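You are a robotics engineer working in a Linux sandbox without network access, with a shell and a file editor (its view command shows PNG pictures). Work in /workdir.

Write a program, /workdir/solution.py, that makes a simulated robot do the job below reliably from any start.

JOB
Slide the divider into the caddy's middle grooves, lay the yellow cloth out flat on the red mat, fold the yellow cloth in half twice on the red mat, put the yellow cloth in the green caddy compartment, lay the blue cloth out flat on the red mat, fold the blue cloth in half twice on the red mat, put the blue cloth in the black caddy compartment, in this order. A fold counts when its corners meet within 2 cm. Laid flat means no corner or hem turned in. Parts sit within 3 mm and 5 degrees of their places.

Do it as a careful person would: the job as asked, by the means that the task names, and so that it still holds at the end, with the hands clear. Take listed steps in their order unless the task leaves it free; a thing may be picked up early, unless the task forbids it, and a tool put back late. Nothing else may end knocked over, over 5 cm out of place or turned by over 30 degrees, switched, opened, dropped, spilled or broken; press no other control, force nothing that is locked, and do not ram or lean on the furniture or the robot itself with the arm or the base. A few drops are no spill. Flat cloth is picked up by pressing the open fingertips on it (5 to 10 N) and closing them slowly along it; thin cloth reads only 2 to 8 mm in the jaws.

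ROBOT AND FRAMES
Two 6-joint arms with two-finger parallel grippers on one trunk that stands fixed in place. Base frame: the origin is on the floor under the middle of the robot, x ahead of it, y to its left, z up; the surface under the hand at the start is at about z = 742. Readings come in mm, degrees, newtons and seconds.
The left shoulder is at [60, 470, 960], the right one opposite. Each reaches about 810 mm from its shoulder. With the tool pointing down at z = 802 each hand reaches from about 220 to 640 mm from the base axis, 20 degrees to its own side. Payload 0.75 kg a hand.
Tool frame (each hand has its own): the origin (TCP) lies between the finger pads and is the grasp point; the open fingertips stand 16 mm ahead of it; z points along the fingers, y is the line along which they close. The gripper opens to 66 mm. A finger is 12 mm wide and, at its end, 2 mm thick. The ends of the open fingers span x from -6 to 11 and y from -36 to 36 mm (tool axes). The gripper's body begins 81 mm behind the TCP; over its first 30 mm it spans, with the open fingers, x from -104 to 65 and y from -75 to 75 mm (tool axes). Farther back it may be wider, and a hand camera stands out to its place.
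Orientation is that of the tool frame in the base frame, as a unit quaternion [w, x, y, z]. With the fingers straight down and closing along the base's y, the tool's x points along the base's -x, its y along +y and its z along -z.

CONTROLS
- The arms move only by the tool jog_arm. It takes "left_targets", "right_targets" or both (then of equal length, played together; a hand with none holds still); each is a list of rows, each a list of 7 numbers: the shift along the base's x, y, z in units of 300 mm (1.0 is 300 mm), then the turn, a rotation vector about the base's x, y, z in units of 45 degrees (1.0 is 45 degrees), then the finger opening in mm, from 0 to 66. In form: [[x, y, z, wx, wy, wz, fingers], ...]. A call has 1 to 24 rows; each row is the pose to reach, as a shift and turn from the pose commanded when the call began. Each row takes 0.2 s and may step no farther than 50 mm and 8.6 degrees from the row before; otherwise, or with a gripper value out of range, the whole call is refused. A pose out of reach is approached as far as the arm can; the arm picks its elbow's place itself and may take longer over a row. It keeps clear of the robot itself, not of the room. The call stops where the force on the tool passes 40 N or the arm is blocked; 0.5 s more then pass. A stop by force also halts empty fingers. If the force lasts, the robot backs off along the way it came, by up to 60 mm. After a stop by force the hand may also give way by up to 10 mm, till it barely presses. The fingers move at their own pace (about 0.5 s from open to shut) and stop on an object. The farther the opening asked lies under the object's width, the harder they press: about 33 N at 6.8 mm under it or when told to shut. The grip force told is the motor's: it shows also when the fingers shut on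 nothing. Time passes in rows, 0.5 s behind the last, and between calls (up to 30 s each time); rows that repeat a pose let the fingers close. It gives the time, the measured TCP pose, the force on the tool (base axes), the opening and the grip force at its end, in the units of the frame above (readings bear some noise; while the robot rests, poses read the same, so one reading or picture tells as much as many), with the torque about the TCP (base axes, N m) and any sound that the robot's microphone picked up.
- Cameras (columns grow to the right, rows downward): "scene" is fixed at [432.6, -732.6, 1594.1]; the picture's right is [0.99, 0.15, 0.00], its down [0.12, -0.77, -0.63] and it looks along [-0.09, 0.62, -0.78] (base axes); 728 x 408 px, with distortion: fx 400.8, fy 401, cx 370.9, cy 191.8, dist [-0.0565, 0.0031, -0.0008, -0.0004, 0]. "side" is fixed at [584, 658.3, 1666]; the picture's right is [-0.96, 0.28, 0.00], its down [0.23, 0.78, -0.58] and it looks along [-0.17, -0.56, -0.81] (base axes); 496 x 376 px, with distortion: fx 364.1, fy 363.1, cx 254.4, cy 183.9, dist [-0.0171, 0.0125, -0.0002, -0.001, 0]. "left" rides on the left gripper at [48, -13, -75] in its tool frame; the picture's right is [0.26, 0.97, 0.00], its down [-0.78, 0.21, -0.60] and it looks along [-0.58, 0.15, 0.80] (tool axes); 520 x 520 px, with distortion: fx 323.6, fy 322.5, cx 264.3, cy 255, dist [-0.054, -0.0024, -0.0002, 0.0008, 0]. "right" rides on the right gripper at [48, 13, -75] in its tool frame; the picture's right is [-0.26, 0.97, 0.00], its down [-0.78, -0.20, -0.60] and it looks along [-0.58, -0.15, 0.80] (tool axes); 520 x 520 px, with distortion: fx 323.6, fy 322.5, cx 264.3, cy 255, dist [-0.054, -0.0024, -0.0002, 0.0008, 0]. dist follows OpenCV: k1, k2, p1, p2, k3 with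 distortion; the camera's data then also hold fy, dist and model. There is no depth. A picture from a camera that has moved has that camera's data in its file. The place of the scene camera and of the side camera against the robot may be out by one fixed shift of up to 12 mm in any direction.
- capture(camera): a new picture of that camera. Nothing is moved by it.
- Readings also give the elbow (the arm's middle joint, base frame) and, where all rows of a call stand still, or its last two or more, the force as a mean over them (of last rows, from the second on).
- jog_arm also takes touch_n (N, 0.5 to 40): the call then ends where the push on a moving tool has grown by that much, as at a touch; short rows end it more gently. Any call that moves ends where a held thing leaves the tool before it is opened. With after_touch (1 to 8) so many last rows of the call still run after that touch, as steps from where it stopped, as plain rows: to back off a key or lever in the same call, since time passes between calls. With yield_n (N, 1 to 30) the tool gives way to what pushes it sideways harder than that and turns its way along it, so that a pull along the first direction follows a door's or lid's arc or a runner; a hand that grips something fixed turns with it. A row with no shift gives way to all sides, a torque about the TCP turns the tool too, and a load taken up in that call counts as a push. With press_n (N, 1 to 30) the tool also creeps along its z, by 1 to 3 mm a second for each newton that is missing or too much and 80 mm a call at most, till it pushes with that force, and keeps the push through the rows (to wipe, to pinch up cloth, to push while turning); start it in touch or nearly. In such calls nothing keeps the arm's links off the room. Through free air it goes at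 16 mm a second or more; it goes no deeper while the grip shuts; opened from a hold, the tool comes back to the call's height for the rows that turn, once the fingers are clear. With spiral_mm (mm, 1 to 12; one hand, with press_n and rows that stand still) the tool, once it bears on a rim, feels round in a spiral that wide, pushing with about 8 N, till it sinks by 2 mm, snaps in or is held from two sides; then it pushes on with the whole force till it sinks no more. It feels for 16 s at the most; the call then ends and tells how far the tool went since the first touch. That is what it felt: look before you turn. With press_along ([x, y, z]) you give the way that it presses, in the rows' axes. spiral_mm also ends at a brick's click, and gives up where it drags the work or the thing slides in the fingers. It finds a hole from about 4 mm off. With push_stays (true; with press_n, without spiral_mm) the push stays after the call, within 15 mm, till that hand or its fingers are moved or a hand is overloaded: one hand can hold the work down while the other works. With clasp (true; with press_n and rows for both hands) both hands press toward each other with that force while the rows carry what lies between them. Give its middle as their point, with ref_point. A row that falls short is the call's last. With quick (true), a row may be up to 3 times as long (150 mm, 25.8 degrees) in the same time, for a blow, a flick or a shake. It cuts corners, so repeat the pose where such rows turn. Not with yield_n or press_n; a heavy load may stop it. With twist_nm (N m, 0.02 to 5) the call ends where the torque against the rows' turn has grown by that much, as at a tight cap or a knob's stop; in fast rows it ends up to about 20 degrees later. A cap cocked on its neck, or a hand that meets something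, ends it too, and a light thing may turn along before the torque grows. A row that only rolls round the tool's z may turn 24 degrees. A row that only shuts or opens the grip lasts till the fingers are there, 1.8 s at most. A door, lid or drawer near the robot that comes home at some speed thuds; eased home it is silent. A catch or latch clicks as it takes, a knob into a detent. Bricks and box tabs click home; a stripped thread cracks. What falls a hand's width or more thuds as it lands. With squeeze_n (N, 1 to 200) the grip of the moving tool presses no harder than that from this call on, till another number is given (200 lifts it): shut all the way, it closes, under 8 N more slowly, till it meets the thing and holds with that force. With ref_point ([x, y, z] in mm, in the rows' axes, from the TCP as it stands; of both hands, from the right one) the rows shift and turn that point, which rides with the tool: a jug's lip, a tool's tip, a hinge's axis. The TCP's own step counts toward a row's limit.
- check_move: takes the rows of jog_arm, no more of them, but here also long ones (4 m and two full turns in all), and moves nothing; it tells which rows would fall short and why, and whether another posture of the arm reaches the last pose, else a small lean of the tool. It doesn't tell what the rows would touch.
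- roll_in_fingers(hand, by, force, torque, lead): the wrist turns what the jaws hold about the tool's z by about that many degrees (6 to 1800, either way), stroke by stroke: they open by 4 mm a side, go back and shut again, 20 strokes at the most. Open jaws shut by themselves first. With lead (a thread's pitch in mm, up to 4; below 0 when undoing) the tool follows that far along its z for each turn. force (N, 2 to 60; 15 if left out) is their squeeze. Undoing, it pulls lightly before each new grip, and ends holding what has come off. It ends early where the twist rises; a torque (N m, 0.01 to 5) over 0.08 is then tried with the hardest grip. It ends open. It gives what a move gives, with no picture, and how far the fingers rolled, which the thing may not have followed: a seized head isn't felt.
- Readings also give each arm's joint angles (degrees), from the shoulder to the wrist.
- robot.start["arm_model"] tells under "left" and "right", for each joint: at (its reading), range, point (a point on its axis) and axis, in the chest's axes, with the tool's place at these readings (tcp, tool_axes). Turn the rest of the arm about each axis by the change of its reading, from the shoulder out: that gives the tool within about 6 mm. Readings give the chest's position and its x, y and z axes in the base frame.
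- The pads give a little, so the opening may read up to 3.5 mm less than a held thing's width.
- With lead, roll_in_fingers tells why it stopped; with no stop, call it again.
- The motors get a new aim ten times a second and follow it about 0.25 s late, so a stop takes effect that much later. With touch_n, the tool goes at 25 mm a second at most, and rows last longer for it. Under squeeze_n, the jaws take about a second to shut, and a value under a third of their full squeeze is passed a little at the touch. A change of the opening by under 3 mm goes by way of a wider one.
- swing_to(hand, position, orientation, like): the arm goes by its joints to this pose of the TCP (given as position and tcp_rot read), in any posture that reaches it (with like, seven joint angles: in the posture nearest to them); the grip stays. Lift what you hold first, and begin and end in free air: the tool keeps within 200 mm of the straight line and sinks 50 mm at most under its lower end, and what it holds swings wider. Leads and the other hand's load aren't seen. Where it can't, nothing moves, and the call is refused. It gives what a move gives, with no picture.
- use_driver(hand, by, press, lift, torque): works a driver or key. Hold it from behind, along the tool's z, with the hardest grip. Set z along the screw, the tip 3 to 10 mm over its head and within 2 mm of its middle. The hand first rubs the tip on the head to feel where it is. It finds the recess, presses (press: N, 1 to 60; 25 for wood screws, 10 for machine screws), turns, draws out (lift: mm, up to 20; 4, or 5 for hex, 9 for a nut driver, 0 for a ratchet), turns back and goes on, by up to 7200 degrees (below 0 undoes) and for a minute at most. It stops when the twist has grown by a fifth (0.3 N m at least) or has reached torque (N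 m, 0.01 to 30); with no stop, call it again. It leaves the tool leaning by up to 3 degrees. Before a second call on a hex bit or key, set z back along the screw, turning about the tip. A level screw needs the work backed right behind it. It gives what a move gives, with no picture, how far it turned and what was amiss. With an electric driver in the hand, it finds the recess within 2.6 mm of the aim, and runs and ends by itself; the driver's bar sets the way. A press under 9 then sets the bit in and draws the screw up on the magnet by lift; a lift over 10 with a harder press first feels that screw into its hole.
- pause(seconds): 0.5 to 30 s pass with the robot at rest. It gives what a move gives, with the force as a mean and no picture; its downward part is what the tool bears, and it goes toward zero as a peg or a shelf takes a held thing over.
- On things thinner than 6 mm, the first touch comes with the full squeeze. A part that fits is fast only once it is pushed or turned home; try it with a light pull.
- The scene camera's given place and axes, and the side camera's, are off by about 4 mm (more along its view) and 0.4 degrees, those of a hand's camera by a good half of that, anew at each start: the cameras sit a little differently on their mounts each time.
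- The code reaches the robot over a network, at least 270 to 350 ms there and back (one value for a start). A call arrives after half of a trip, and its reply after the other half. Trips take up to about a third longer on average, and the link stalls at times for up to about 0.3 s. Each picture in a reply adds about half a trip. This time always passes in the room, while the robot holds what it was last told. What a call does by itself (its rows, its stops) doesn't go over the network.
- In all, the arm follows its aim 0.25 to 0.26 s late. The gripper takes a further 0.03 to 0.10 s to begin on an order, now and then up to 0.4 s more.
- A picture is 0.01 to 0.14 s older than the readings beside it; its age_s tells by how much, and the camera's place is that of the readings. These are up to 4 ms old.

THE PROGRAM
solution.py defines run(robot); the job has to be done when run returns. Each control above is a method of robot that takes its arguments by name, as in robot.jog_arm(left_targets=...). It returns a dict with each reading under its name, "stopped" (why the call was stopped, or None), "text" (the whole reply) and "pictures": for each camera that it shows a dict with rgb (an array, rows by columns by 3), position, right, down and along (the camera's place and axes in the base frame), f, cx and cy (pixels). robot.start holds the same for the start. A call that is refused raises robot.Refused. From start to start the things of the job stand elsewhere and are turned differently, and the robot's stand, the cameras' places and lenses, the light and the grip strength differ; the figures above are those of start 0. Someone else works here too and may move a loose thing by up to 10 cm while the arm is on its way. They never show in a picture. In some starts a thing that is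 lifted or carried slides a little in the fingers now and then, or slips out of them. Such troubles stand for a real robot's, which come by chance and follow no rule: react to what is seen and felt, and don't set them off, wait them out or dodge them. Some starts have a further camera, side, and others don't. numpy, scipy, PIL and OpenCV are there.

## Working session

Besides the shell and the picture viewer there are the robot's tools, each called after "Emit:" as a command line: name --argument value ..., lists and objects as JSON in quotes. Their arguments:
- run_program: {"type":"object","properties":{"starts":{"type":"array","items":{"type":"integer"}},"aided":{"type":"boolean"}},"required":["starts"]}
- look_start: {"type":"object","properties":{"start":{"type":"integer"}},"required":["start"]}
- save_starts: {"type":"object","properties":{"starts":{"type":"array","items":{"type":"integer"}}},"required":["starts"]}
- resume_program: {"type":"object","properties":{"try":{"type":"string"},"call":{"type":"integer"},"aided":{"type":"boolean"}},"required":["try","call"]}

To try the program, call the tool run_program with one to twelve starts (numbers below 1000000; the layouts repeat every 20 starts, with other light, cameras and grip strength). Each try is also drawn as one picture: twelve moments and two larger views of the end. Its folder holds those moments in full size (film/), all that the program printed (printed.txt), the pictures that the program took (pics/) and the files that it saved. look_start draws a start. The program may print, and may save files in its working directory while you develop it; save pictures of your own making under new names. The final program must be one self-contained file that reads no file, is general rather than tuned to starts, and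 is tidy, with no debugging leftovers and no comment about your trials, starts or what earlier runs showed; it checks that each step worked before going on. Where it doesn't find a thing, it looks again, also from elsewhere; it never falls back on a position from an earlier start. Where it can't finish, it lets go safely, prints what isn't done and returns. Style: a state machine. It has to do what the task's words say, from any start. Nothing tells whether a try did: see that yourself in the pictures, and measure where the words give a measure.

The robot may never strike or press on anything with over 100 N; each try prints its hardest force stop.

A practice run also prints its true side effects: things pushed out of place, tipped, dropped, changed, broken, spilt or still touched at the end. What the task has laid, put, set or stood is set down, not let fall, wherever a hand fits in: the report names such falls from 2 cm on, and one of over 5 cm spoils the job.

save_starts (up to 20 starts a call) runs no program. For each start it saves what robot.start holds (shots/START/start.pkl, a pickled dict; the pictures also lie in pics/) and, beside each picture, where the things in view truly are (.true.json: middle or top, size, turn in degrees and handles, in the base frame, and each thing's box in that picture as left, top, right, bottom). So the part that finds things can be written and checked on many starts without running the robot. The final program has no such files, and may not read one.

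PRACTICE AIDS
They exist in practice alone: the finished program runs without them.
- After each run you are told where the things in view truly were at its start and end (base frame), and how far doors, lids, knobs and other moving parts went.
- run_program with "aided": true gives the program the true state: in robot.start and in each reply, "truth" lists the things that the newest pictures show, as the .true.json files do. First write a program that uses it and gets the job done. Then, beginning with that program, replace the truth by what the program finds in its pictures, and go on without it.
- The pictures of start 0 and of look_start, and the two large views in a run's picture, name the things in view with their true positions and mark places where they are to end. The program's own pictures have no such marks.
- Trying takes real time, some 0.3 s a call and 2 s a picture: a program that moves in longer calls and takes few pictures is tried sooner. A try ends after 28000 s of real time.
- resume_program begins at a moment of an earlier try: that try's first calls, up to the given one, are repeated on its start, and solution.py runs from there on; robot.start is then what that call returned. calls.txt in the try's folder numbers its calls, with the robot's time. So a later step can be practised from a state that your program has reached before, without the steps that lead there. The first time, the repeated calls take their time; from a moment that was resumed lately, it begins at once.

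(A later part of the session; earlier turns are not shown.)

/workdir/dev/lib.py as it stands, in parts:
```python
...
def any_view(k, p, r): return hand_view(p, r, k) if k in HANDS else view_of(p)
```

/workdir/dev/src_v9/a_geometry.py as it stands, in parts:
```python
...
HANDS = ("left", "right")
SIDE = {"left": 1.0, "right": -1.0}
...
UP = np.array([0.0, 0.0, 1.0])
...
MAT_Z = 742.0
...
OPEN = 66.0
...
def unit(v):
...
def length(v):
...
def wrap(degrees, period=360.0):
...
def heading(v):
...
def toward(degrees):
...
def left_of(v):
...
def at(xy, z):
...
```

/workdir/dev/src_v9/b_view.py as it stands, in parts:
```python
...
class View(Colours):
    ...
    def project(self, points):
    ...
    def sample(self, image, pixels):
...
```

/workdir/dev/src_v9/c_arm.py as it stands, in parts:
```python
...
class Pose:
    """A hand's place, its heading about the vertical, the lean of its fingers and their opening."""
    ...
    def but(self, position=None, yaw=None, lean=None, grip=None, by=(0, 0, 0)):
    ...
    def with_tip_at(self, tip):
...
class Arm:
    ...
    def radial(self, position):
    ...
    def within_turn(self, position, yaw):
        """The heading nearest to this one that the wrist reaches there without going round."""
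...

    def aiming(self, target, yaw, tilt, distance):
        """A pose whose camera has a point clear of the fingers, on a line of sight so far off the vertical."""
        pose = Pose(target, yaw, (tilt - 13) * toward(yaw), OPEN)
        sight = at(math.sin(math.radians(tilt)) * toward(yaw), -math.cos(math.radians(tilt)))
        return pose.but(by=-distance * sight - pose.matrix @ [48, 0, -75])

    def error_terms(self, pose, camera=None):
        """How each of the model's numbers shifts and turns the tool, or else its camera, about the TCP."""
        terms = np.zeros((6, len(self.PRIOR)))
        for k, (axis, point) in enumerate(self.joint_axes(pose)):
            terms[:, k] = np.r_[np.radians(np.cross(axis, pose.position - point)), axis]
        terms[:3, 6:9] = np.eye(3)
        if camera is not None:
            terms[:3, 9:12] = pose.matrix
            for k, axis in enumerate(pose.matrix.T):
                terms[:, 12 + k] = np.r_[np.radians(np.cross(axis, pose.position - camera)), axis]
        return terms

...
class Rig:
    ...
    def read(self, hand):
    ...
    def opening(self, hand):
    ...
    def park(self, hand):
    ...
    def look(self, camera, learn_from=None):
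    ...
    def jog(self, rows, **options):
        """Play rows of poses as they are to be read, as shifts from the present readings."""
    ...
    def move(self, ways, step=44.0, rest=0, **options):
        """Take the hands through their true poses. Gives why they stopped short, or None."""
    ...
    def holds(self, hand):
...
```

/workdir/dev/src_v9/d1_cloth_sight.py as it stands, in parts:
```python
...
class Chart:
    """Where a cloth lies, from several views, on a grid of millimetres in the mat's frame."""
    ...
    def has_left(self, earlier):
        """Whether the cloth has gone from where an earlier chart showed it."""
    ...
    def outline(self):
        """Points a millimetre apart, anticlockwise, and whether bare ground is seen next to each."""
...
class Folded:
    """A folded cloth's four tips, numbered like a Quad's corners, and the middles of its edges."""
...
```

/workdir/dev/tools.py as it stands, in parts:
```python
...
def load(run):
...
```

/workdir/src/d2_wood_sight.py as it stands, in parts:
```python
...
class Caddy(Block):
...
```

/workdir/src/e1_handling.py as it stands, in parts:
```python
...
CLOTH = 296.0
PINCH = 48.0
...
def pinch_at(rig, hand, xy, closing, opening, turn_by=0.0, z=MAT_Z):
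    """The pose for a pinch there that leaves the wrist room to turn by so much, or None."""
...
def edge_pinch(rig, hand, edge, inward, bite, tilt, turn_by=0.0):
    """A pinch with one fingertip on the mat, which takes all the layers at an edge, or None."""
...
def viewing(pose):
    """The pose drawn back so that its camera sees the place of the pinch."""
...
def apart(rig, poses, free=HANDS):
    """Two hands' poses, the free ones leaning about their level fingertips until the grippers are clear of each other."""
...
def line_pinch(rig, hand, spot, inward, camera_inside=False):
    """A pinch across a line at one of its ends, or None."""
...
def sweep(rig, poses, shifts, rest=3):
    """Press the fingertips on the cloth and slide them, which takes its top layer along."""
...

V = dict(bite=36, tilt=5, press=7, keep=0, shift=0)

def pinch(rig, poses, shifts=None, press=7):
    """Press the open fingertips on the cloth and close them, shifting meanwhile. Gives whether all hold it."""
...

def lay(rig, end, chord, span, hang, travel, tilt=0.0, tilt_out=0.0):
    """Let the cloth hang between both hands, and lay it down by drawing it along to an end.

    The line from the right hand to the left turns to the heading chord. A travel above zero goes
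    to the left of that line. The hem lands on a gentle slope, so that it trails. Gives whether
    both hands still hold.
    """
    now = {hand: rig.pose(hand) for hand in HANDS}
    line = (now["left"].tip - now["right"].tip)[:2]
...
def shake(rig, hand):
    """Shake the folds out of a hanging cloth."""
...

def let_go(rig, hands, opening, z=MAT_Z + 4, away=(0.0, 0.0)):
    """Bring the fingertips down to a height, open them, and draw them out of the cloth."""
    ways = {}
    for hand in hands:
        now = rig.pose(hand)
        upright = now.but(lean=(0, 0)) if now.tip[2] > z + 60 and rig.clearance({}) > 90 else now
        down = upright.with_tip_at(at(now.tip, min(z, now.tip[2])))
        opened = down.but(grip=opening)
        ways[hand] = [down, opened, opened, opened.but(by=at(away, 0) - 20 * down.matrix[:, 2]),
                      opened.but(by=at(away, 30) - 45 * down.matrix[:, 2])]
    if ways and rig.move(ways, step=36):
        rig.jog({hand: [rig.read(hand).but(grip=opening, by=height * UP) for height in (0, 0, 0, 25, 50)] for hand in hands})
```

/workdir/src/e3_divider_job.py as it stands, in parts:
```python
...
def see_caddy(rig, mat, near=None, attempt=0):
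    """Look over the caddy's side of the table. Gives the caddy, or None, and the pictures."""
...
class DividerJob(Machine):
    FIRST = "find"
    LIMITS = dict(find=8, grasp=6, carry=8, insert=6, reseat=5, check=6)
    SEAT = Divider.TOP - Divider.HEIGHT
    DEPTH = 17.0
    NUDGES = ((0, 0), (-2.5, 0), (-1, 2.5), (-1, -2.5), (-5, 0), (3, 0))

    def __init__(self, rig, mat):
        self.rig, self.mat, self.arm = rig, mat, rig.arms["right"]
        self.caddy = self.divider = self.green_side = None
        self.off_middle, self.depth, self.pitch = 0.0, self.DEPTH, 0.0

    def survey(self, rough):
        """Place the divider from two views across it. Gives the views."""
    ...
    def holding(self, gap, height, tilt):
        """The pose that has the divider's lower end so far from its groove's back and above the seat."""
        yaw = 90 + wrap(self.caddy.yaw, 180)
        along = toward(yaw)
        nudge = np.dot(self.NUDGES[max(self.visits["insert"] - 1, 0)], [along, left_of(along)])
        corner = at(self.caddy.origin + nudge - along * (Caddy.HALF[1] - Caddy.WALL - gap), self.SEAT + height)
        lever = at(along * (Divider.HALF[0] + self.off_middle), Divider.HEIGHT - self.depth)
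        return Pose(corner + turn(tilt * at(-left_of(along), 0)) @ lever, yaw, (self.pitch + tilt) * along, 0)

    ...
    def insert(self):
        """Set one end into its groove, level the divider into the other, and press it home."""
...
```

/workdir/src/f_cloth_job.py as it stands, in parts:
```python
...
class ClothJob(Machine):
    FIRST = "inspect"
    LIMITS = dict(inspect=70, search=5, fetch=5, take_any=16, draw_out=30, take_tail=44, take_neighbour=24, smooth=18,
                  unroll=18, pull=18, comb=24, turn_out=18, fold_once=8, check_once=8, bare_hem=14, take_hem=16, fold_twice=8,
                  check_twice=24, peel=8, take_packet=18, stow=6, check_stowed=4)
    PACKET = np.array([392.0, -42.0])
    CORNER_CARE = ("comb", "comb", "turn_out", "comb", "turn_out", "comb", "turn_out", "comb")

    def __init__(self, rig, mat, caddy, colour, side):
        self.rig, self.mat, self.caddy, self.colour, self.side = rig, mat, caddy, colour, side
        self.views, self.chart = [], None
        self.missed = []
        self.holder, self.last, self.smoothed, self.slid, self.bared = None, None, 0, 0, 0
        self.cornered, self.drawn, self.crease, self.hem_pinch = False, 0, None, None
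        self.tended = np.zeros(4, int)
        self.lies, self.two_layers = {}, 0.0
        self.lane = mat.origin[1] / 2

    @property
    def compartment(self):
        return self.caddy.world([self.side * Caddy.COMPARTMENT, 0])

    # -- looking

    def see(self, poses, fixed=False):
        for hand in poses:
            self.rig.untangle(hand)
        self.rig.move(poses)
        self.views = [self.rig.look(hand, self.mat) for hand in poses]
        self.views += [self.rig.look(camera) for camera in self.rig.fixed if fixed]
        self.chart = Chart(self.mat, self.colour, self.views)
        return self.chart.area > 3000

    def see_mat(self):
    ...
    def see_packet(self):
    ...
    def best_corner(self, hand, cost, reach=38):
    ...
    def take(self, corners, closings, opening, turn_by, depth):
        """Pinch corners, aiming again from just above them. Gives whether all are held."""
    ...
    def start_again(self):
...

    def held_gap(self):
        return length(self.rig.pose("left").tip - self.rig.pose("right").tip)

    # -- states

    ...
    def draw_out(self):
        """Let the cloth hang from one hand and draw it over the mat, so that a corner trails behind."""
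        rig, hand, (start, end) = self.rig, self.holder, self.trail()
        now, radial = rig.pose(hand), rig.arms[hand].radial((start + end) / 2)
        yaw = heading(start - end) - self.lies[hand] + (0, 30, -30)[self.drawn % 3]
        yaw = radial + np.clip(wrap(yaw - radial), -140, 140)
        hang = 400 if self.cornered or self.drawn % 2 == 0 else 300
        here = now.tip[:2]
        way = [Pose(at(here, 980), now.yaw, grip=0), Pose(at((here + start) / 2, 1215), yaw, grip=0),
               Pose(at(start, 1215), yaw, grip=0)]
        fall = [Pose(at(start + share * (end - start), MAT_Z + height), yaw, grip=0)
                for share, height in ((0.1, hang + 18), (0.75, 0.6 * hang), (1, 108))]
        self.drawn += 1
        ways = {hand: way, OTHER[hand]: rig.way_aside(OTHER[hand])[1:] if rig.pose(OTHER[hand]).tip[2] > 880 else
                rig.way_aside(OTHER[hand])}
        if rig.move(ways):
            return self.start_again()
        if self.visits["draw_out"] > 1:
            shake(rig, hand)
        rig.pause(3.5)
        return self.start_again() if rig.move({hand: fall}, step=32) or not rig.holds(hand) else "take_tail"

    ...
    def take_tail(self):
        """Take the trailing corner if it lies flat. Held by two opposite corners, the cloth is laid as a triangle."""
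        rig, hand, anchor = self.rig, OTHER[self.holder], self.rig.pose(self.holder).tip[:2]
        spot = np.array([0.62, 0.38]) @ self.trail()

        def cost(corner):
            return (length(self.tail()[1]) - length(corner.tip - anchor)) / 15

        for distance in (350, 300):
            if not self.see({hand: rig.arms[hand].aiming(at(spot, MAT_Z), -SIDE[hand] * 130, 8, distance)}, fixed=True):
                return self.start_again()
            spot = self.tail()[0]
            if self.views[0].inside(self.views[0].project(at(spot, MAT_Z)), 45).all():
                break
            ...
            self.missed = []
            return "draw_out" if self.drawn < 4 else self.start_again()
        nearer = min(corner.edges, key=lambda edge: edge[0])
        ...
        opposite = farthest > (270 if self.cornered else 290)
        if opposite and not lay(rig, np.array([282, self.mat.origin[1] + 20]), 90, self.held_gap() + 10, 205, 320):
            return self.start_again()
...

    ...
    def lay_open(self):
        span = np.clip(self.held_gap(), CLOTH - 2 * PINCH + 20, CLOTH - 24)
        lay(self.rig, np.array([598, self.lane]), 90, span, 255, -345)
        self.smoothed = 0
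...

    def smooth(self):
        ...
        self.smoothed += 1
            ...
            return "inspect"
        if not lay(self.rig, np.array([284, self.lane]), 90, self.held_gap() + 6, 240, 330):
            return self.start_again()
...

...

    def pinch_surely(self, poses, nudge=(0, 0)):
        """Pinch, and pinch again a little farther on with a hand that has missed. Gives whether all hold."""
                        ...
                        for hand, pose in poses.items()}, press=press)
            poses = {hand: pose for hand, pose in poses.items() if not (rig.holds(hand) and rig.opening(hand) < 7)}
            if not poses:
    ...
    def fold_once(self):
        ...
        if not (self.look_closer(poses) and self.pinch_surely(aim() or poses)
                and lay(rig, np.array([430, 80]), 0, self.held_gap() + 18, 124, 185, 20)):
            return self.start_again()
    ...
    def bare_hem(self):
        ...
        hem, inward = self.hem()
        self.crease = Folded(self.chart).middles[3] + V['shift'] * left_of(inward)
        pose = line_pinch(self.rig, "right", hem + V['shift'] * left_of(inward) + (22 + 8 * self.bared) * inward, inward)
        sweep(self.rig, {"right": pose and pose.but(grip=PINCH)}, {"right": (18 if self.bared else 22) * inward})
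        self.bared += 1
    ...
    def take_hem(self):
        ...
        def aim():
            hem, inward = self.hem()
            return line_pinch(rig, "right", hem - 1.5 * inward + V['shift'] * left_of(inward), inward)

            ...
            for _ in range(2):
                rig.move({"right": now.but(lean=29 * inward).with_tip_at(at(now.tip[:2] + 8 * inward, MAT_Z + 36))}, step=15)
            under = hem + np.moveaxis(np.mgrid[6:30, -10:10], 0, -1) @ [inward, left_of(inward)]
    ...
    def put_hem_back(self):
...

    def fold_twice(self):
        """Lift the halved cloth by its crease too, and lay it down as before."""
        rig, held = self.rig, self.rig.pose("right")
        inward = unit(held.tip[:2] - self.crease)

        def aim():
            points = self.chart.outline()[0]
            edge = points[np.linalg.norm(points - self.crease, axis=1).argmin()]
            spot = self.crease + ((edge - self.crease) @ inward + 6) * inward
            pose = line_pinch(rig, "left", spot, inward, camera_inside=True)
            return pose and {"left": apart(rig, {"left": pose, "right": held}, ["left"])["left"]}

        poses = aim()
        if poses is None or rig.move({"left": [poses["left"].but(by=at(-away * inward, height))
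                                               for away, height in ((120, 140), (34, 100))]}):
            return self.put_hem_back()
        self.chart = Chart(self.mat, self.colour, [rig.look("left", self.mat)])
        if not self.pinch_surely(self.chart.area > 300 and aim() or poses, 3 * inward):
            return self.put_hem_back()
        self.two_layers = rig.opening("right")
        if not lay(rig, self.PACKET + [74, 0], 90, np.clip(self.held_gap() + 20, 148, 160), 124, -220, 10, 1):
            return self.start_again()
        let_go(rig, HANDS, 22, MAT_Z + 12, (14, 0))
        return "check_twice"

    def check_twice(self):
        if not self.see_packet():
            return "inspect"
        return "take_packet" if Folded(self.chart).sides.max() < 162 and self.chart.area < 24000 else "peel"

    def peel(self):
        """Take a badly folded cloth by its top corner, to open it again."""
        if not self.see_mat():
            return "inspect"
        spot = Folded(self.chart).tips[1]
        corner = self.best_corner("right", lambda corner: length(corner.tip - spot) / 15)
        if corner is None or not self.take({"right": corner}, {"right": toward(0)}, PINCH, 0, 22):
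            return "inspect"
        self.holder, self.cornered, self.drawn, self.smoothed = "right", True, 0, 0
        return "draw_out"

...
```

```bash
cd /workdir/dev; cat > hem4.py <<'E'
import sys; sys.path.insert(0,'/workdir/dev')
from lib import *
import time
def hems(view, tip, along, inward, z, first):
    runs, depths = np.arange(first, first + 50.0), np.arange(-16, 64, 0.5)
    spots = tip + runs[:, None, None] * along + depths[:, None] * inward
    pixels = view.project(np.c_[spots.reshape(-1, 2), np.full(spots.size // 2, z)]).reshape(spots.shape)
    light = np.log(view.sample(view.rgb.max(axis=2), pixels) + 5)
    outer, inner = light[:, :-8], light[:, 8:]
    dark = np.pad(np.clip((np.minimum(outer, inner) - light[:, 4:-4] - 0.2 * np.abs(outer - inner)) / 0.1, -0.5, 1), ((0,0),(4,4)))
    out=[]
    while True:
        totals = dark.copy()
        for k in range(1,len(runs)): totals[k] += ndimage.maximum_filter1d(totals[k-1], 3)
        if totals[-1].max() < TH*len(runs): return out
        path=[totals[-1].argmax()]
        for row in totals[-2::-1]: path.insert(0, np.argmax(row - 99*(np.abs(np.arange(len(depths))-path[0])>1)))
        dark[np.abs(np.arange(len(depths)) - np.array(path)[:,None])<=4] = -0.2
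        out.append((np.polyfit(runs, depths[path], 1)[1], totals[-1].max()/len(runs)))
TH=0.25
D=pickle.load(open('/tmp/hems030.pkl','rb'))
for d in D:
    tips=d['tips']; a=unit(tips[2]-tips[1]); b=left_of(a)
    for e in d['es'][1:2]:
        v=any_view(*e)
        A=hems(v,tips[1],a,b,747,20); B=hems(v,tips[1],b,a,747,14+max([o for o,s in A if s>0.5]+[0]))
        print(d['name'],sorted([(round(o),round(sc*100)) for o,sc in A]),'|',sorted([(round(o),round(sc*100)) for o,sc in B]))
E
python3 hem4.py
```

```text
222b1 [(-2, 100), (24, 59)] | [(-18, 87)]
222b2 [(-3, 100), (6, 67)] | [(-5, 96), (0, 88)]
224b1 [(-18, 62), (-3, 92), (12, 97)] | [(-1, 93)]
225b1 [(-2, 100), (20, 92)] | [(-11, 91)]
225b2 [(-15, 50), (-2, 100), (22, 69)] | [(0, 78), (15, 88), (37, 44)]
225b3 [(-2, 95), (17, 85)] | [(-3, 100), (14, 90)]
226b1 [(-1, 100), (18, 99)] | [(-12, 67)]
226b2 [(-3, 100), (14, 99)] | [(-2, 98)]
226b3 [(-7, 97), (7, 66)] | [(1, 66), (18, 98)]
227b1 [(-2, 100), (17, 84)] | [(-10, 98)]
227b2 [(-3, 100), (19, 79)] | [(-3, 100)]
227b3 [(-3, 100), (5, 51), (27, 66)] | [(-6, 75), (15, 80)]
228y1 [(12, 77), (17, 99)] | [(-7, 100), (-2, 73)]
229y1 [(-5, 100), (8, 89)] | [(-2, 99)]
229y2 [(1, 92), (7, 50), (61, 42)] | [(-2, 100), (4, 32)]
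230y1 [(-15, 59), (-4, 98), (8, 73)] | [(-4, 97)]
230y2 [(-6, 32)] | [(-3, 97), (26, 97)]
231y1 [(-3, 95), (28, 96), (46, 98)] | [(-15, 52), (9, 61)]
232y1 [(-6, 84), (8, 87), (17, 91)] | [(-13, 100)]
232y2 [(-4, 73), (11, 78), (18, 94)] | [(-8, 100)]
232y3 [(-6, 86), (4, 99), (8, 84)] | [(-5, 100)]
233y1 [(-2, 65), (33, 97), (38, 92)] | [(-3, 91), (1, 84)]
233y2 [(-1, 72), (33, 94), (33, 99)] | [(-3, 100), (14, 68)]
233y3 [(-1, 100), (29, 79), (31, 98)] | [(-2, 84), (4, 45), (10, 82)]
```

```bash
cd /workdir; cp -r src /tmp/src_030; python3 - <<'E'
import re
def sub(f, a, b, n=1):
    s=open(f).read(); assert s.count(a)>=1, (f,a); assert n==0 or s.count(a)==n, (f,a,s.count(a)); open(f,'w').write(s.replace(a,b))
def between(f, a, b, new):
    s=open(f).read(); i=s.index(a); j=s.index(b,i) if b else len(s); open(f,'w').write(s[:i]+new+s[j:])
H='src/e1_handling.py'; F='src/f_cloth_job.py'
sub(H, "V = dict(bite=36, tilt=5, press=7, keep=0, shift=0)", "V = dict(slant=40, shake=0.6)")
between(H, "def lay(rig", "def let_go", '''def shake(rig, hands, strength=1.0):
    """Shake the folds out of a hanging cloth."""
    heights = strength * np.array([80, 80, -40, 80, 80, -40, 80, 80, -40, 80, 0, 0])
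    rig.jog({hand: [rig.read(hand).but(by=height * UP) for height in heights] for hand in hands}, quick=True)


def held_gap(rig):
    return length(rig.pose("left").tip - rig.pose("right").tip)


class Sling:
    """A cloth that hangs so far down between both hands, to be laid down by drawing it along to an end.

    The line from the right hand to the left turns to the heading chord. A travel above zero goes
    to the left of that line. The moves give whether both hands still hold.
    """

    def __init__(self, rig, end, chord, hang, travel, tilts=(0, 0)):
        self.rig, self.hang, self.tilts = rig, hang, tilts
        self.yaws = {hand: rig.pose(hand).yaw for hand in HANDS}
        self.line = (rig.pose("left").tip - rig.pose("right").tip)[:2]
        self.middle = rig.pose("right").tip[:2] + self.line / 2
        self.turn_by = wrap(chord - heading(self.line))
        self.path = travel * toward(chord + 90)
        self.start = end - self.path

    def poses(self, spot, height, gap, turned=1, tilted=0, slant=0):
        level, rising = gap / 2 * toward(slant)
        half = at(level * toward(heading(self.line) + turned * self.turn_by), rising)
        pair = {}
        for hand, arm in self.rig.arms.items():
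            tip = at(spot, MAT_Z + height) + SIDE[hand] * half
            back = tilted * self.tilts[int(self.path @ toward(arm.radial(tip)) >= 0)] * unit(self.path)
            yaw = arm.within_turn(tip, self.yaws[hand] + turned * self.turn_by)
            pair[hand] = Pose(tip, yaw, -back, 0).with_tip_at(tip)
        return apart(self.rig, pair)

    def follow(self, pairs, step, rest=0):
        stopped = self.rig.move({hand: [pair[hand] for pair in pairs] for hand in HANDS}, step, rest)
        return not stopped and all(map(self.rig.holds, HANDS))

    def lift(self, span, above=35, slant=0):
        return self.follow([self.poses(self.middle, 100, np.clip(length(self.line), span - 25, span) - 6, 0.1, slant=slant),
                            self.poses((self.middle + self.start) / 2, self.hang + max(above, 60), span - 8, 0.7, slant=slant),
                            self.poses(self.start, self.hang + above, span - 6, slant=slant)], 40, 2)

    def lower(self, span):
        """The hem lands on a gentle slope, so that it trails."""
        landed = 1 - (self.hang - 50) / length(self.path)
        return self.follow([self.poses(self.start + share * self.path, height, span - 4, tilted=share)
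                            for share, height in ((landed, self.hang - 40), (1, 7 + self.hang / 30))], 20 + self.hang / 18)

    def lay(self, span):
        return self.lift(span) and self.lower(span)

    def lay_doubled(self, span):
        """Hang it aslant first, so that the outer layer slides down to the right hand."""
        if not self.lift(span, 65 + 1.1 * V['slant'], V['slant']):
            return False
        if V['shake']: shake(self.rig, HANDS, V['shake'])
        level = self.poses(self.start + 0.07 * self.path, self.hang + 50, max(held_gap(self.rig) + 3, 146))
        return self.follow([level], 20, 4) and self.lower(max(held_gap(self.rig) + 7, 150))


''')
sub(F, '''    def held_gap(self):
        return length(self.rig.pose("left").tip - self.rig.pose("right").tip)

''', '')
sub(F, "shake(rig, hand)", "shake(rig, [hand])")
sub(F, "not lay(rig, np.array([282, self.mat.origin[1] + 20]), 90, self.held_gap() + 10, 205, 320)", "not Sling(rig, (282, self.mat.origin[1] + 20), 90, 205, 320).lay(held_gap(rig) + 10)")
sub(F, "np.clip(self.held_gap(), CLOTH", "np.clip(held_gap(self.rig), CLOTH")
sub(F, "lay(self.rig, np.array([598, self.lane]), 90, span, 255, -345)", "Sling(self.rig, (598, self.lane), 90, 255, -345).lay(span)")
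sub(F, "lay(self.rig, np.array([284, self.lane]), 90, self.held_gap() + 6, 240, 330)", "Sling(self.rig, (284, self.lane), 90, 240, 330).lay(held_gap(self.rig) + 6)")
sub(F, "lay(rig, np.array([430, 80]), 0, self.held_gap() + 18, 124, 185, 20)", "Sling(rig, (430, 80), 0, 124, 185, (20, 0)).lay(held_gap(rig) + 18)")
sub(F, '"draw_out" if self.drawn < 4 else', '"draw_out" if self.drawn < (4 if farthest > 250 else 2) else')
sub(F, "def pinch_surely(self, poses, nudge=(0, 0)):", "def pinch_surely(self, poses, nudge=(0, 0), thickest=7):")
sub(F, "rig.opening(hand) < 7)}", "rig.opening(hand) < thickest)}")
sub(F, " + V['shift'] * left_of(inward)\n        pose = line_pinch(self.rig, \"right\", hem + V['shift'] * left_of(inward) + (22", "\n        pose = line_pinch(self.rig, \"right\", hem + 2.5 * left_of(inward) + (22")
sub(F, "(18 if self.bared else 22)", "(18 if self.bared else 21)")
sub(F, "V['shift'] * left_of(inward), inward)", "2.5 * left_of(inward), inward)")
sub(F, "now.tip[:2] + 8 * inward", "now.tip[:2] + 4 * inward")
between(F, "    def fold_twice", None, '''    def fold_twice(self):
        """Lift the halved cloth by its crease too, and lay it down as before."""
        rig, held = self.rig, self.rig.pose("right")
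        inward = unit(held.tip[:2] - self.crease)

        def aim():
            points = self.chart.outline()[0] - self.crease
            edge = [points[np.linalg.norm(points - side * PINCH / 2 * left_of(inward), axis=1).argmin()] for side in (1, -1)]
            pose = line_pinch(rig, "left", self.crease + (np.mean(edge @ inward) + 3.5) * inward, inward, camera_inside=True)
            return pose and apart(rig, {"left": pose, "right": held}, ["left"])["left"]

        pose = aim()
        if pose is None or rig.move({"left": [pose.but(lean=max(pose.lean, 14 * inward, key=length)).with_tip_at(
                pose.tip + at(-away * inward, height)) for away, height in ((120, 140), (27, 100))]}):
            return self.put_hem_back()
        self.chart = Chart(self.mat, self.colour, [rig.look("left", self.mat)])
        if not self.pinch_surely({"left": self.chart.area > 300 and aim() or pose}, 3 * inward, 10.5):
            return self.put_hem_back()
        self.two_layers, self.tidied = rig.opening("right"), 0
        if not Sling(rig, self.PACKET + [74, 0], 90, 124, -220, (10, 10)).lay_doubled(169):
            return self.start_again()
        let_go(rig, HANDS, 22, MAT_Z + 12, (14, 0))
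        return "check_twice"

    def is_tidy(self, tip, floor):
        """Look closely at the packet's tip where the corners meet, and note where the top one lies."""
        rig, shape = self.rig, Folded(self.chart)
        spot, arm = at(shape.tips[tip], floor + 5), rig.arms["right"]
        sight = heading(self.chart.middle - spot[:2])
        yaw = arm.radial(spot) + np.clip(sight - arm.radial(spot), -135, 135)
        rig.move({"right": arm.aiming(spot, yaw, 40 if floor == MAT_Z else 32, 175, sight)})
        offset = shape.top_corner(rig.look("right"), tip, floor + 5)
        self.stray = spot[:2] + offset, -offset, toward(sight), floor
        self.note = offset.round().tolist()
        return length(offset) < 10.5 or self.tidied > 2

    def check_twice(self):
        if not self.see_packet():
            return "inspect"
        if Folded(self.chart).sides.max() > 175 or self.chart.area > 26000:
            return "peel"
        return "take_packet" if self.is_tidy(1, MAT_Z) else "tidy"

    def tidy(self):
        """Slide the packet's top layer until its corner lies on the others."""
        corner, shift, inward, floor = self.stray
        pose = pinch_at(self.rig, "right", corner + 30 * inward, toward(90), 3.0, z=floor + 4)
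        if pose and not self.rig.move({"right": pose.but(by=90 * UP)}):
            sweep(self.rig, {"right": pose}, {"right": shift})
        self.tidied += 1
        return "check_twice" if floor == MAT_Z else "check_stowed"

    def peel(self):
        """Take a badly folded cloth by its top corner, to open it again."""
        if not self.see_mat():
            return "inspect"
        spot = Folded(self.chart).tips[1]
        corner = self.best_corner("right", lambda corner: length(corner.tip - spot) / 15)
        if corner is None or not self.take({"right": corner}, {"right": toward(0)}, PINCH, 0, 32):
            return "inspect"
        self.holder, self.cornered, self.drawn, self.smoothed = "right", True, 0, 0
        return "draw_out"

    def take_packet(self):
        """Pinch all four layers at the middle of the last crease."""
        rig, shape = self.rig, Folded(self.chart)
        rig.park("left")
        self.caddy = see_caddy(rig, self.mat, self.caddy)[0] or self.caddy
        edge, inward = shape.middles[2], shape.inwards[2]
        pose = edge_pinch(rig, "right", edge, inward, 27, 4, 140 if self.turns_over else -90)
        if pose is None or rig.move({"right": viewing(pose)}):
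            return "peel"
        if Chart(self.mat, self.colour, [rig.look("right", self.mat)]).has_left(self.chart):
            return "check_twice"
        self.lies["right"] = heading(inward) - pose.yaw
        if pinch(rig, {"right": pose}, {"right": inward * (pose.grip / 2 + 4)}, 3):
            self.note = rig.opening("right"), self.two_layers
            if rig.opening("right") > 1.25 + self.two_layers / 2:
                return "stow"
        let_go(rig, ["right"], 30, MAT_Z + 8, -20 * inward)
        return "check_twice"

    def stow(self):
        """Let the packet hang, and lay it into the compartment over the near wall."""
        rig, now, way = self.rig, self.rig.pose("right"), toward(-90 + wrap(self.caddy.yaw, 180))
        inward, facing = toward(now.yaw + self.lies["right"]), way if self.turns_over else -way
        turn_by = wrap(heading(facing) - heading(inward))
        roll = now.lean @ left_of(inward)

        def station(along, height, tilt=0):
            tip = at(self.compartment + along * way, Caddy.FLOOR + height)
            return Pose(tip, now.yaw + turn_by, roll * left_of(facing) - tilt * way, 0).with_tip_at(tip)

        rise = [now.but(lean=roll * left_of(inward)).with_tip_at(now.tip + at(inward * shift, height))
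                for shift, height in ((25, 90), (50, 190))]
        stopped = rig.move({"right": rise + [station(-120, 190)]}, step=34) or rig.move({"right": station(-120, 175)}, rest=3)
        if rig.holds("right") and not stopped:
            rig.move({"right": [station(-120, 145), station(-65, 122), station(0, 60, 10), station(40, 24, 20),
                                station(56, 14, 20)]}, step=22)
        let_go(rig, ["right"], 26, Caddy.FLOOR + 12 if rig.holds("right") else np.inf, 8 * way)
        self.tidied = 0
        return "check_stowed"

    def check_stowed(self):
        rig = self.rig
        rig.move({"right": [rig.pose("right").but(by=60 * UP, grip=OPEN),
                            rig.arms["right"].aiming(at(self.compartment, Caddy.FLOOR), -90, 0, 340)]})
        self.views = [rig.look("right")]
        self.chart = Chart(self.caddy, self.colour, self.views, Caddy.FLOOR + 4)
        if self.chart.area < 3000:
            return "inspect"
        if Folded(self.chart).sides.max() > 175 or self.chart.area < 17000:
            return "fetch"
        return "done" if self.is_tidy(3 if self.turns_over else 0, Caddy.FLOOR) else "tidy"
''')
sub(F, '''    # -- looking
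''', '''    @property
    def turns_over(self):
        """Whether the packet has to be turned over for its open side to lie toward the divider."""
        return self.compartment[0] < self.caddy.origin[0]

    # -- looking
''')
sub(F, "self.lies, self.two_layers = {}, 0.0", "self.lies, self.two_layers, self.tidied, self.stray = {}, 0.0, 0, None")
sub(F, "check_twice=24, peel=8, take_packet=18, stow=6, check_stowed=4)", "check_twice=40, tidy=30, peel=8, take_packet=18, stow=6, check_stowed=20)")
between('src/c_arm.py', "    def aiming", "    def error_terms", '''    def aiming(self, target, yaw, tilt, distance, sight=None):
        """A pose whose camera has a point clear of the fingers, on a line of sight so far off the vertical."""
        way = toward(yaw if sight is None else sight)
        pose = Pose(target, yaw, tilt * way - 13 * toward(yaw), OPEN)
        down, ahead = distance * toward(tilt)
        return pose.but(by=at(-ahead * way, down) - pose.matrix @ [48, 0, -75])

''')
open('src/d1_cloth_sight.py','a').write('''
    def top_corner(self, view, tip, z):
        """The way from a tip to the corner of the top layer, whose hems are the innermost in a close view."""
        along = unit(self.tips[(tip + 1) % 4] - self.tips[tip] + left_of(self.tips[tip] - self.tips[tip - 1]))
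        ways, depths = np.array([left_of(along), along]), np.zeros(2)
        for k in (0, 1, 0):
            start = 18 + depths[1 - k]
            depths[k] = max([0] + hems_in(view, at(self.tips[tip], z), ways[1 - k], ways[k], np.arange(start, start + 50)))
        return depths @ ways


def hems_in(view, tip, along, inward, runs):
    """How far inside a tip the thin dark lines begin that run along an edge of the cloth."""
    depths = np.arange(-16, 64, 0.5)
    spots = tip + runs[:, None, None] * at(along, 0) + depths[:, None] * at(inward, 0)
    pixels = view.project(spots.reshape(-1, 3)).reshape(len(runs), -1, 2)
    light = np.log(view.sample(view.rgb.max(axis=2) * view.clear, pixels) + 5)
    outer, inner, depths = light[:, :-8], light[:, 8:], depths[4:-4]
    dark = np.clip(10 * (np.minimum(outer, inner) - light[:, 4:-4]) - 2 * np.abs(outer - inner), -0.5, 1)
    found = []
    while True:
        totals = dark.copy()
        for k in range(1, len(runs)):
            totals[k] += ndimage.maximum_filter1d(totals[k - 1], 3)
        if totals[-1].max() < 0.48 * len(runs):
            return found
        line = [depths[totals[-1].argmax()]]
        for row in totals[-2::-1]:
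            line.insert(0, depths[np.where(np.abs(depths - line[0]) < 0.6, row, -np.inf).argmax()])
        dark[np.abs(depths - np.array(line)[:, None]) <= 2] = -0.2
        found.append(np.polyfit(runs, line, 1)[1])
''')
D='src/e3_divider_job.py'
sub(D, "NUDGES = ((0, 0), (-2.5, 0), (-1, 2.5), (-1, -2.5), (-5, 0), (3, 0))", "NUDGES = ((0, 0), (3, 0), (-2.5, 0), (0, 2.5), (0, -2.5), (5, 0), (-5, 0))")
sub(D, 'self.NUDGES[max(self.visits["insert"] - 1, 0)]', 'self.NUDGES[max(self.visits["insert"] - 1, 0) % len(self.NUDGES)]')
sub(D, "dict(find=8, grasp=6, carry=8, insert=6, reseat=5, check=6)", "dict(find=12, grasp=9, carry=16, insert=14, reseat=13, check=8)")
E
cat dev/fake_states.py; cat dev/e23.py | head -40; cat dev/flow.py; grep -n "90, -2, 380" -r /tmp/src_030
```

```text
import sys; sys.path.insert(0,'/workdir/dev')
import fake, os, re
for i in map(int, sys.argv[1:]):
    d='/tmp/fake_start%d'%i; os.makedirs(d,exist_ok=True); os.chdir(d)
    if os.path.exists('trace.txt'): os.remove('trace.txt')
    g={'__name__':'solution'}; exec(compile(open('/workdir/solution.py').read(),'/workdir/solution.py','exec'),g)
    np=g['np']; cv2=g['cv2']
    R=lambda x0,x1,y0,y1:[(x0,y0),(x1,y0),(x1,y1),(x0,y1)]
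    once=R(-130,166,-40,108) if i%3 else R(-110,38,-148,148)
    once=R(-122,174,-68,80)
    shapes={'inspect1':R(-150,-20,250,380),'take_any1':R(-150,-20,250,380),'take_tail1':[(220,130),(-60,0),(-80,-80),(-70,-105),(10,-130)],'take_tail2':[(220,130),(-40,0),(-50,-100),(50,-110)],'take_tail3':[(220,-130),(-60,0),(-90,100),(10,130)][::-1],'take_neighbour1':[(-120,-160),(90,40),(-120,240)],
      'inspect2':R(-70,200,-145,145),'smooth1':R(-70,200,-145,145),'inspect3':R(-124,140,-148,148),'inspect4':R(-100,176,-148,148),'inspect5':[(-124,-148),(172,-148),(172,133),(157,148),(-124,148)],'inspect6':[(-124,-148),(172,-148),(172,133),(157,148),(-124,148)],'turn_out1':[(-124,-148),(172,-148),(172,120),(144,148),(-124,148)],'inspect8':R(-124,172,-148,148),'fold_once1':R(-124,172,-148,148),'check_once1':once,'bare_hem1':once,'take_hem1':once,'fold_twice1':once,'check_twice1':R(-82,66,-116,32),'peel1':R(-82,66,-116,32),'stow1':R(-82,66,-116,32),'check_twice2':R(-82,66,-116,32),'inspect7':R(-124,172,-148,148),'fold_once2':R(-124,172,-148,148),'check_once2':once,'bare_hem2':once,'take_hem2':once,'fold_twice2':once,'check_stowed1':R(-190,-10,-495,-305),'fetch1':R(-190,-10,-495,-305)}
    def init(c, mat, colour, views, z=0):
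        c.mat = mat; m = np.zeros(c.HIGH - c.LOW, np.uint8); p=np.array(shapes.get(g['STATE'][0][2:],R(-82,66,-116,32) if re.search('check_twice|packet|peel',g['STATE'][0]) else R(0,10,0,10)))+[400,0]-mat.origin-c.LOW
        cv2.fillPoly(m,[p[:,::-1].round().astype(np.int32)],1); c.mask=m>0; c.bare = ~c.mask; c.area = c.mask.sum(); c.middle=mat.world(np.argwhere(c.mask).mean(axis=0) + c.LOW)
    g['Chart'].__init__=init
    cov=g['Chart'].covers; g['Chart'].covers=lambda c,xy: cov(c,xy)&('take_hem' not in g['STATE'][0])
    g['Colours'].is_shaded_mat=lambda c: c.bright>-1
    def work(j): j.caddy=g['Caddy']([*j.mat.world([5,-405]),0,0,0]); j.green_side=-1; return True
    g['DividerJob'].work=work; g['ClothJob'].LIMITS['search']=1
    op=g['Rig'].opening; g['Rig'].opening=lambda r,h: op(r,h)+('packet' in g['STATE'][0])
    g['run'](fake.Fake(i)); print(); os.system('cut -c1-250 trace.txt | grep -E "%s"' % os.environ.get('G','==|Error'))
def closeups(job, spot, z, views, tag):
    rig = job.rig
    for yaw, tilt, dist in views:
        if not rig.move({'right': rig.arms['right'].aiming(at(spot, z), yaw, tilt, dist)}):
            snap(rig, ['right'], 'closeup %s %.0f %.0f %.0f' % (tag, spot[0], spot[1], z))
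_once = ClothJob.check_once
def check_once(self):
    out = _once(self)
    if out == 'bare_hem' and self.bared == 0:
        tips = Folded(self.chart).tips
        for k in (2, 1): closeups(self, tips[k], 745, [(90, 15, 170)], 'once')
    return out
ClothJob.check_once = check_once
_check = ClothJob.check_twice
def check_twice(self):
    out = _check(self)
    if self.chart.area > 3000: closeups(self, Folded(self.chart).tips[1], 747, [(45, 8, 175), (45, 48, 160)], 'twice')
    return out
ClothJob.check_twice = check_twice
_stowed = ClothJob.check_stowed
def check_stowed(self):
    out = _stowed(self)
    if self.chart.area > 3000:
        tips = Folded(self.chart).tips; self.tipsnote = tips
        closeups(self, tips[0], 752, [(-30, 5, 200), (-45, 30, 190)], 'stowed')
    return 'done' if out == 'fetch' else out
ClothJob.check_stowed = check_stowed
_fold = ClothJob.fold_once
COUNT = [0]
def fold_once(self):
    k = K + 5 * COUNT[0]; COUNT[0] += 1
    V.update(bare=22, open=48, shift=[0, 4, 8][k % 3], crease=[5, 8][k % 2], span=[10, 20][(k // 3 + k // 6) % 2]); self.note = (V['shift'], V['crease'], V['span'])
    return _fold(self)
ClothJob.fold_once = fold_once
_pinch = pinch
def pinch(rig, poses, shifts=None, press=7):
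    out = _pinch(rig, poses, shifts, press)
    say('PINCH', STATE[0], out, [(h, rig.opening(h), rig.squeeze(h), (rig.pose(h).tip - poses[h].tip).round(1).tolist()) for h in poses])
    if re.search('fold|stow|hem', STATE[0]): snap(rig, list(poses), 'shut')
    return out
import sys,re,glob
run=sys.argv[1]
ks=eval(sys.argv[2]) if len(sys.argv)>2 else sorted(int(d.split('start')[-1]) for d in glob.glob('/workdir/runs/%s_start*'%run))
for k in ks:
    out=[];last=None
    for l in open('/workdir/runs/%s_start%d/trace.txt'%(run,k)):
        if l.startswith('=='):
            m=re.match(r'== (\w):(\S+) -> (\S+) t=(\d+) real=(\d+) ?(.*)',l)
            if not m: out.append(l[3:].strip()); continue
            name=m.group(2).replace('take_','').replace('inspect','I').replace('draw_out','draw').replace('neighbour','nb').replace('smooth','sm')
            out.append((m.group(1).upper()+': ' if m.group(1)!=last else '')+name+('('+m.group(6).strip()+')' if m.group(6).strip() else '')); last=m.group(1); t=m.group(4),m.group(5)
        elif 'Error' in l: out.append(l.strip())
    print(k,' '.join(out),'t=%s real=%s'%t)
/tmp/src_030/f_cloth_job.py:571:        rig.move({"right": rig.arms["right"].aiming(at(self.compartment - [0, 25], Caddy.FLOOR), 90, -2, 380)})
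```

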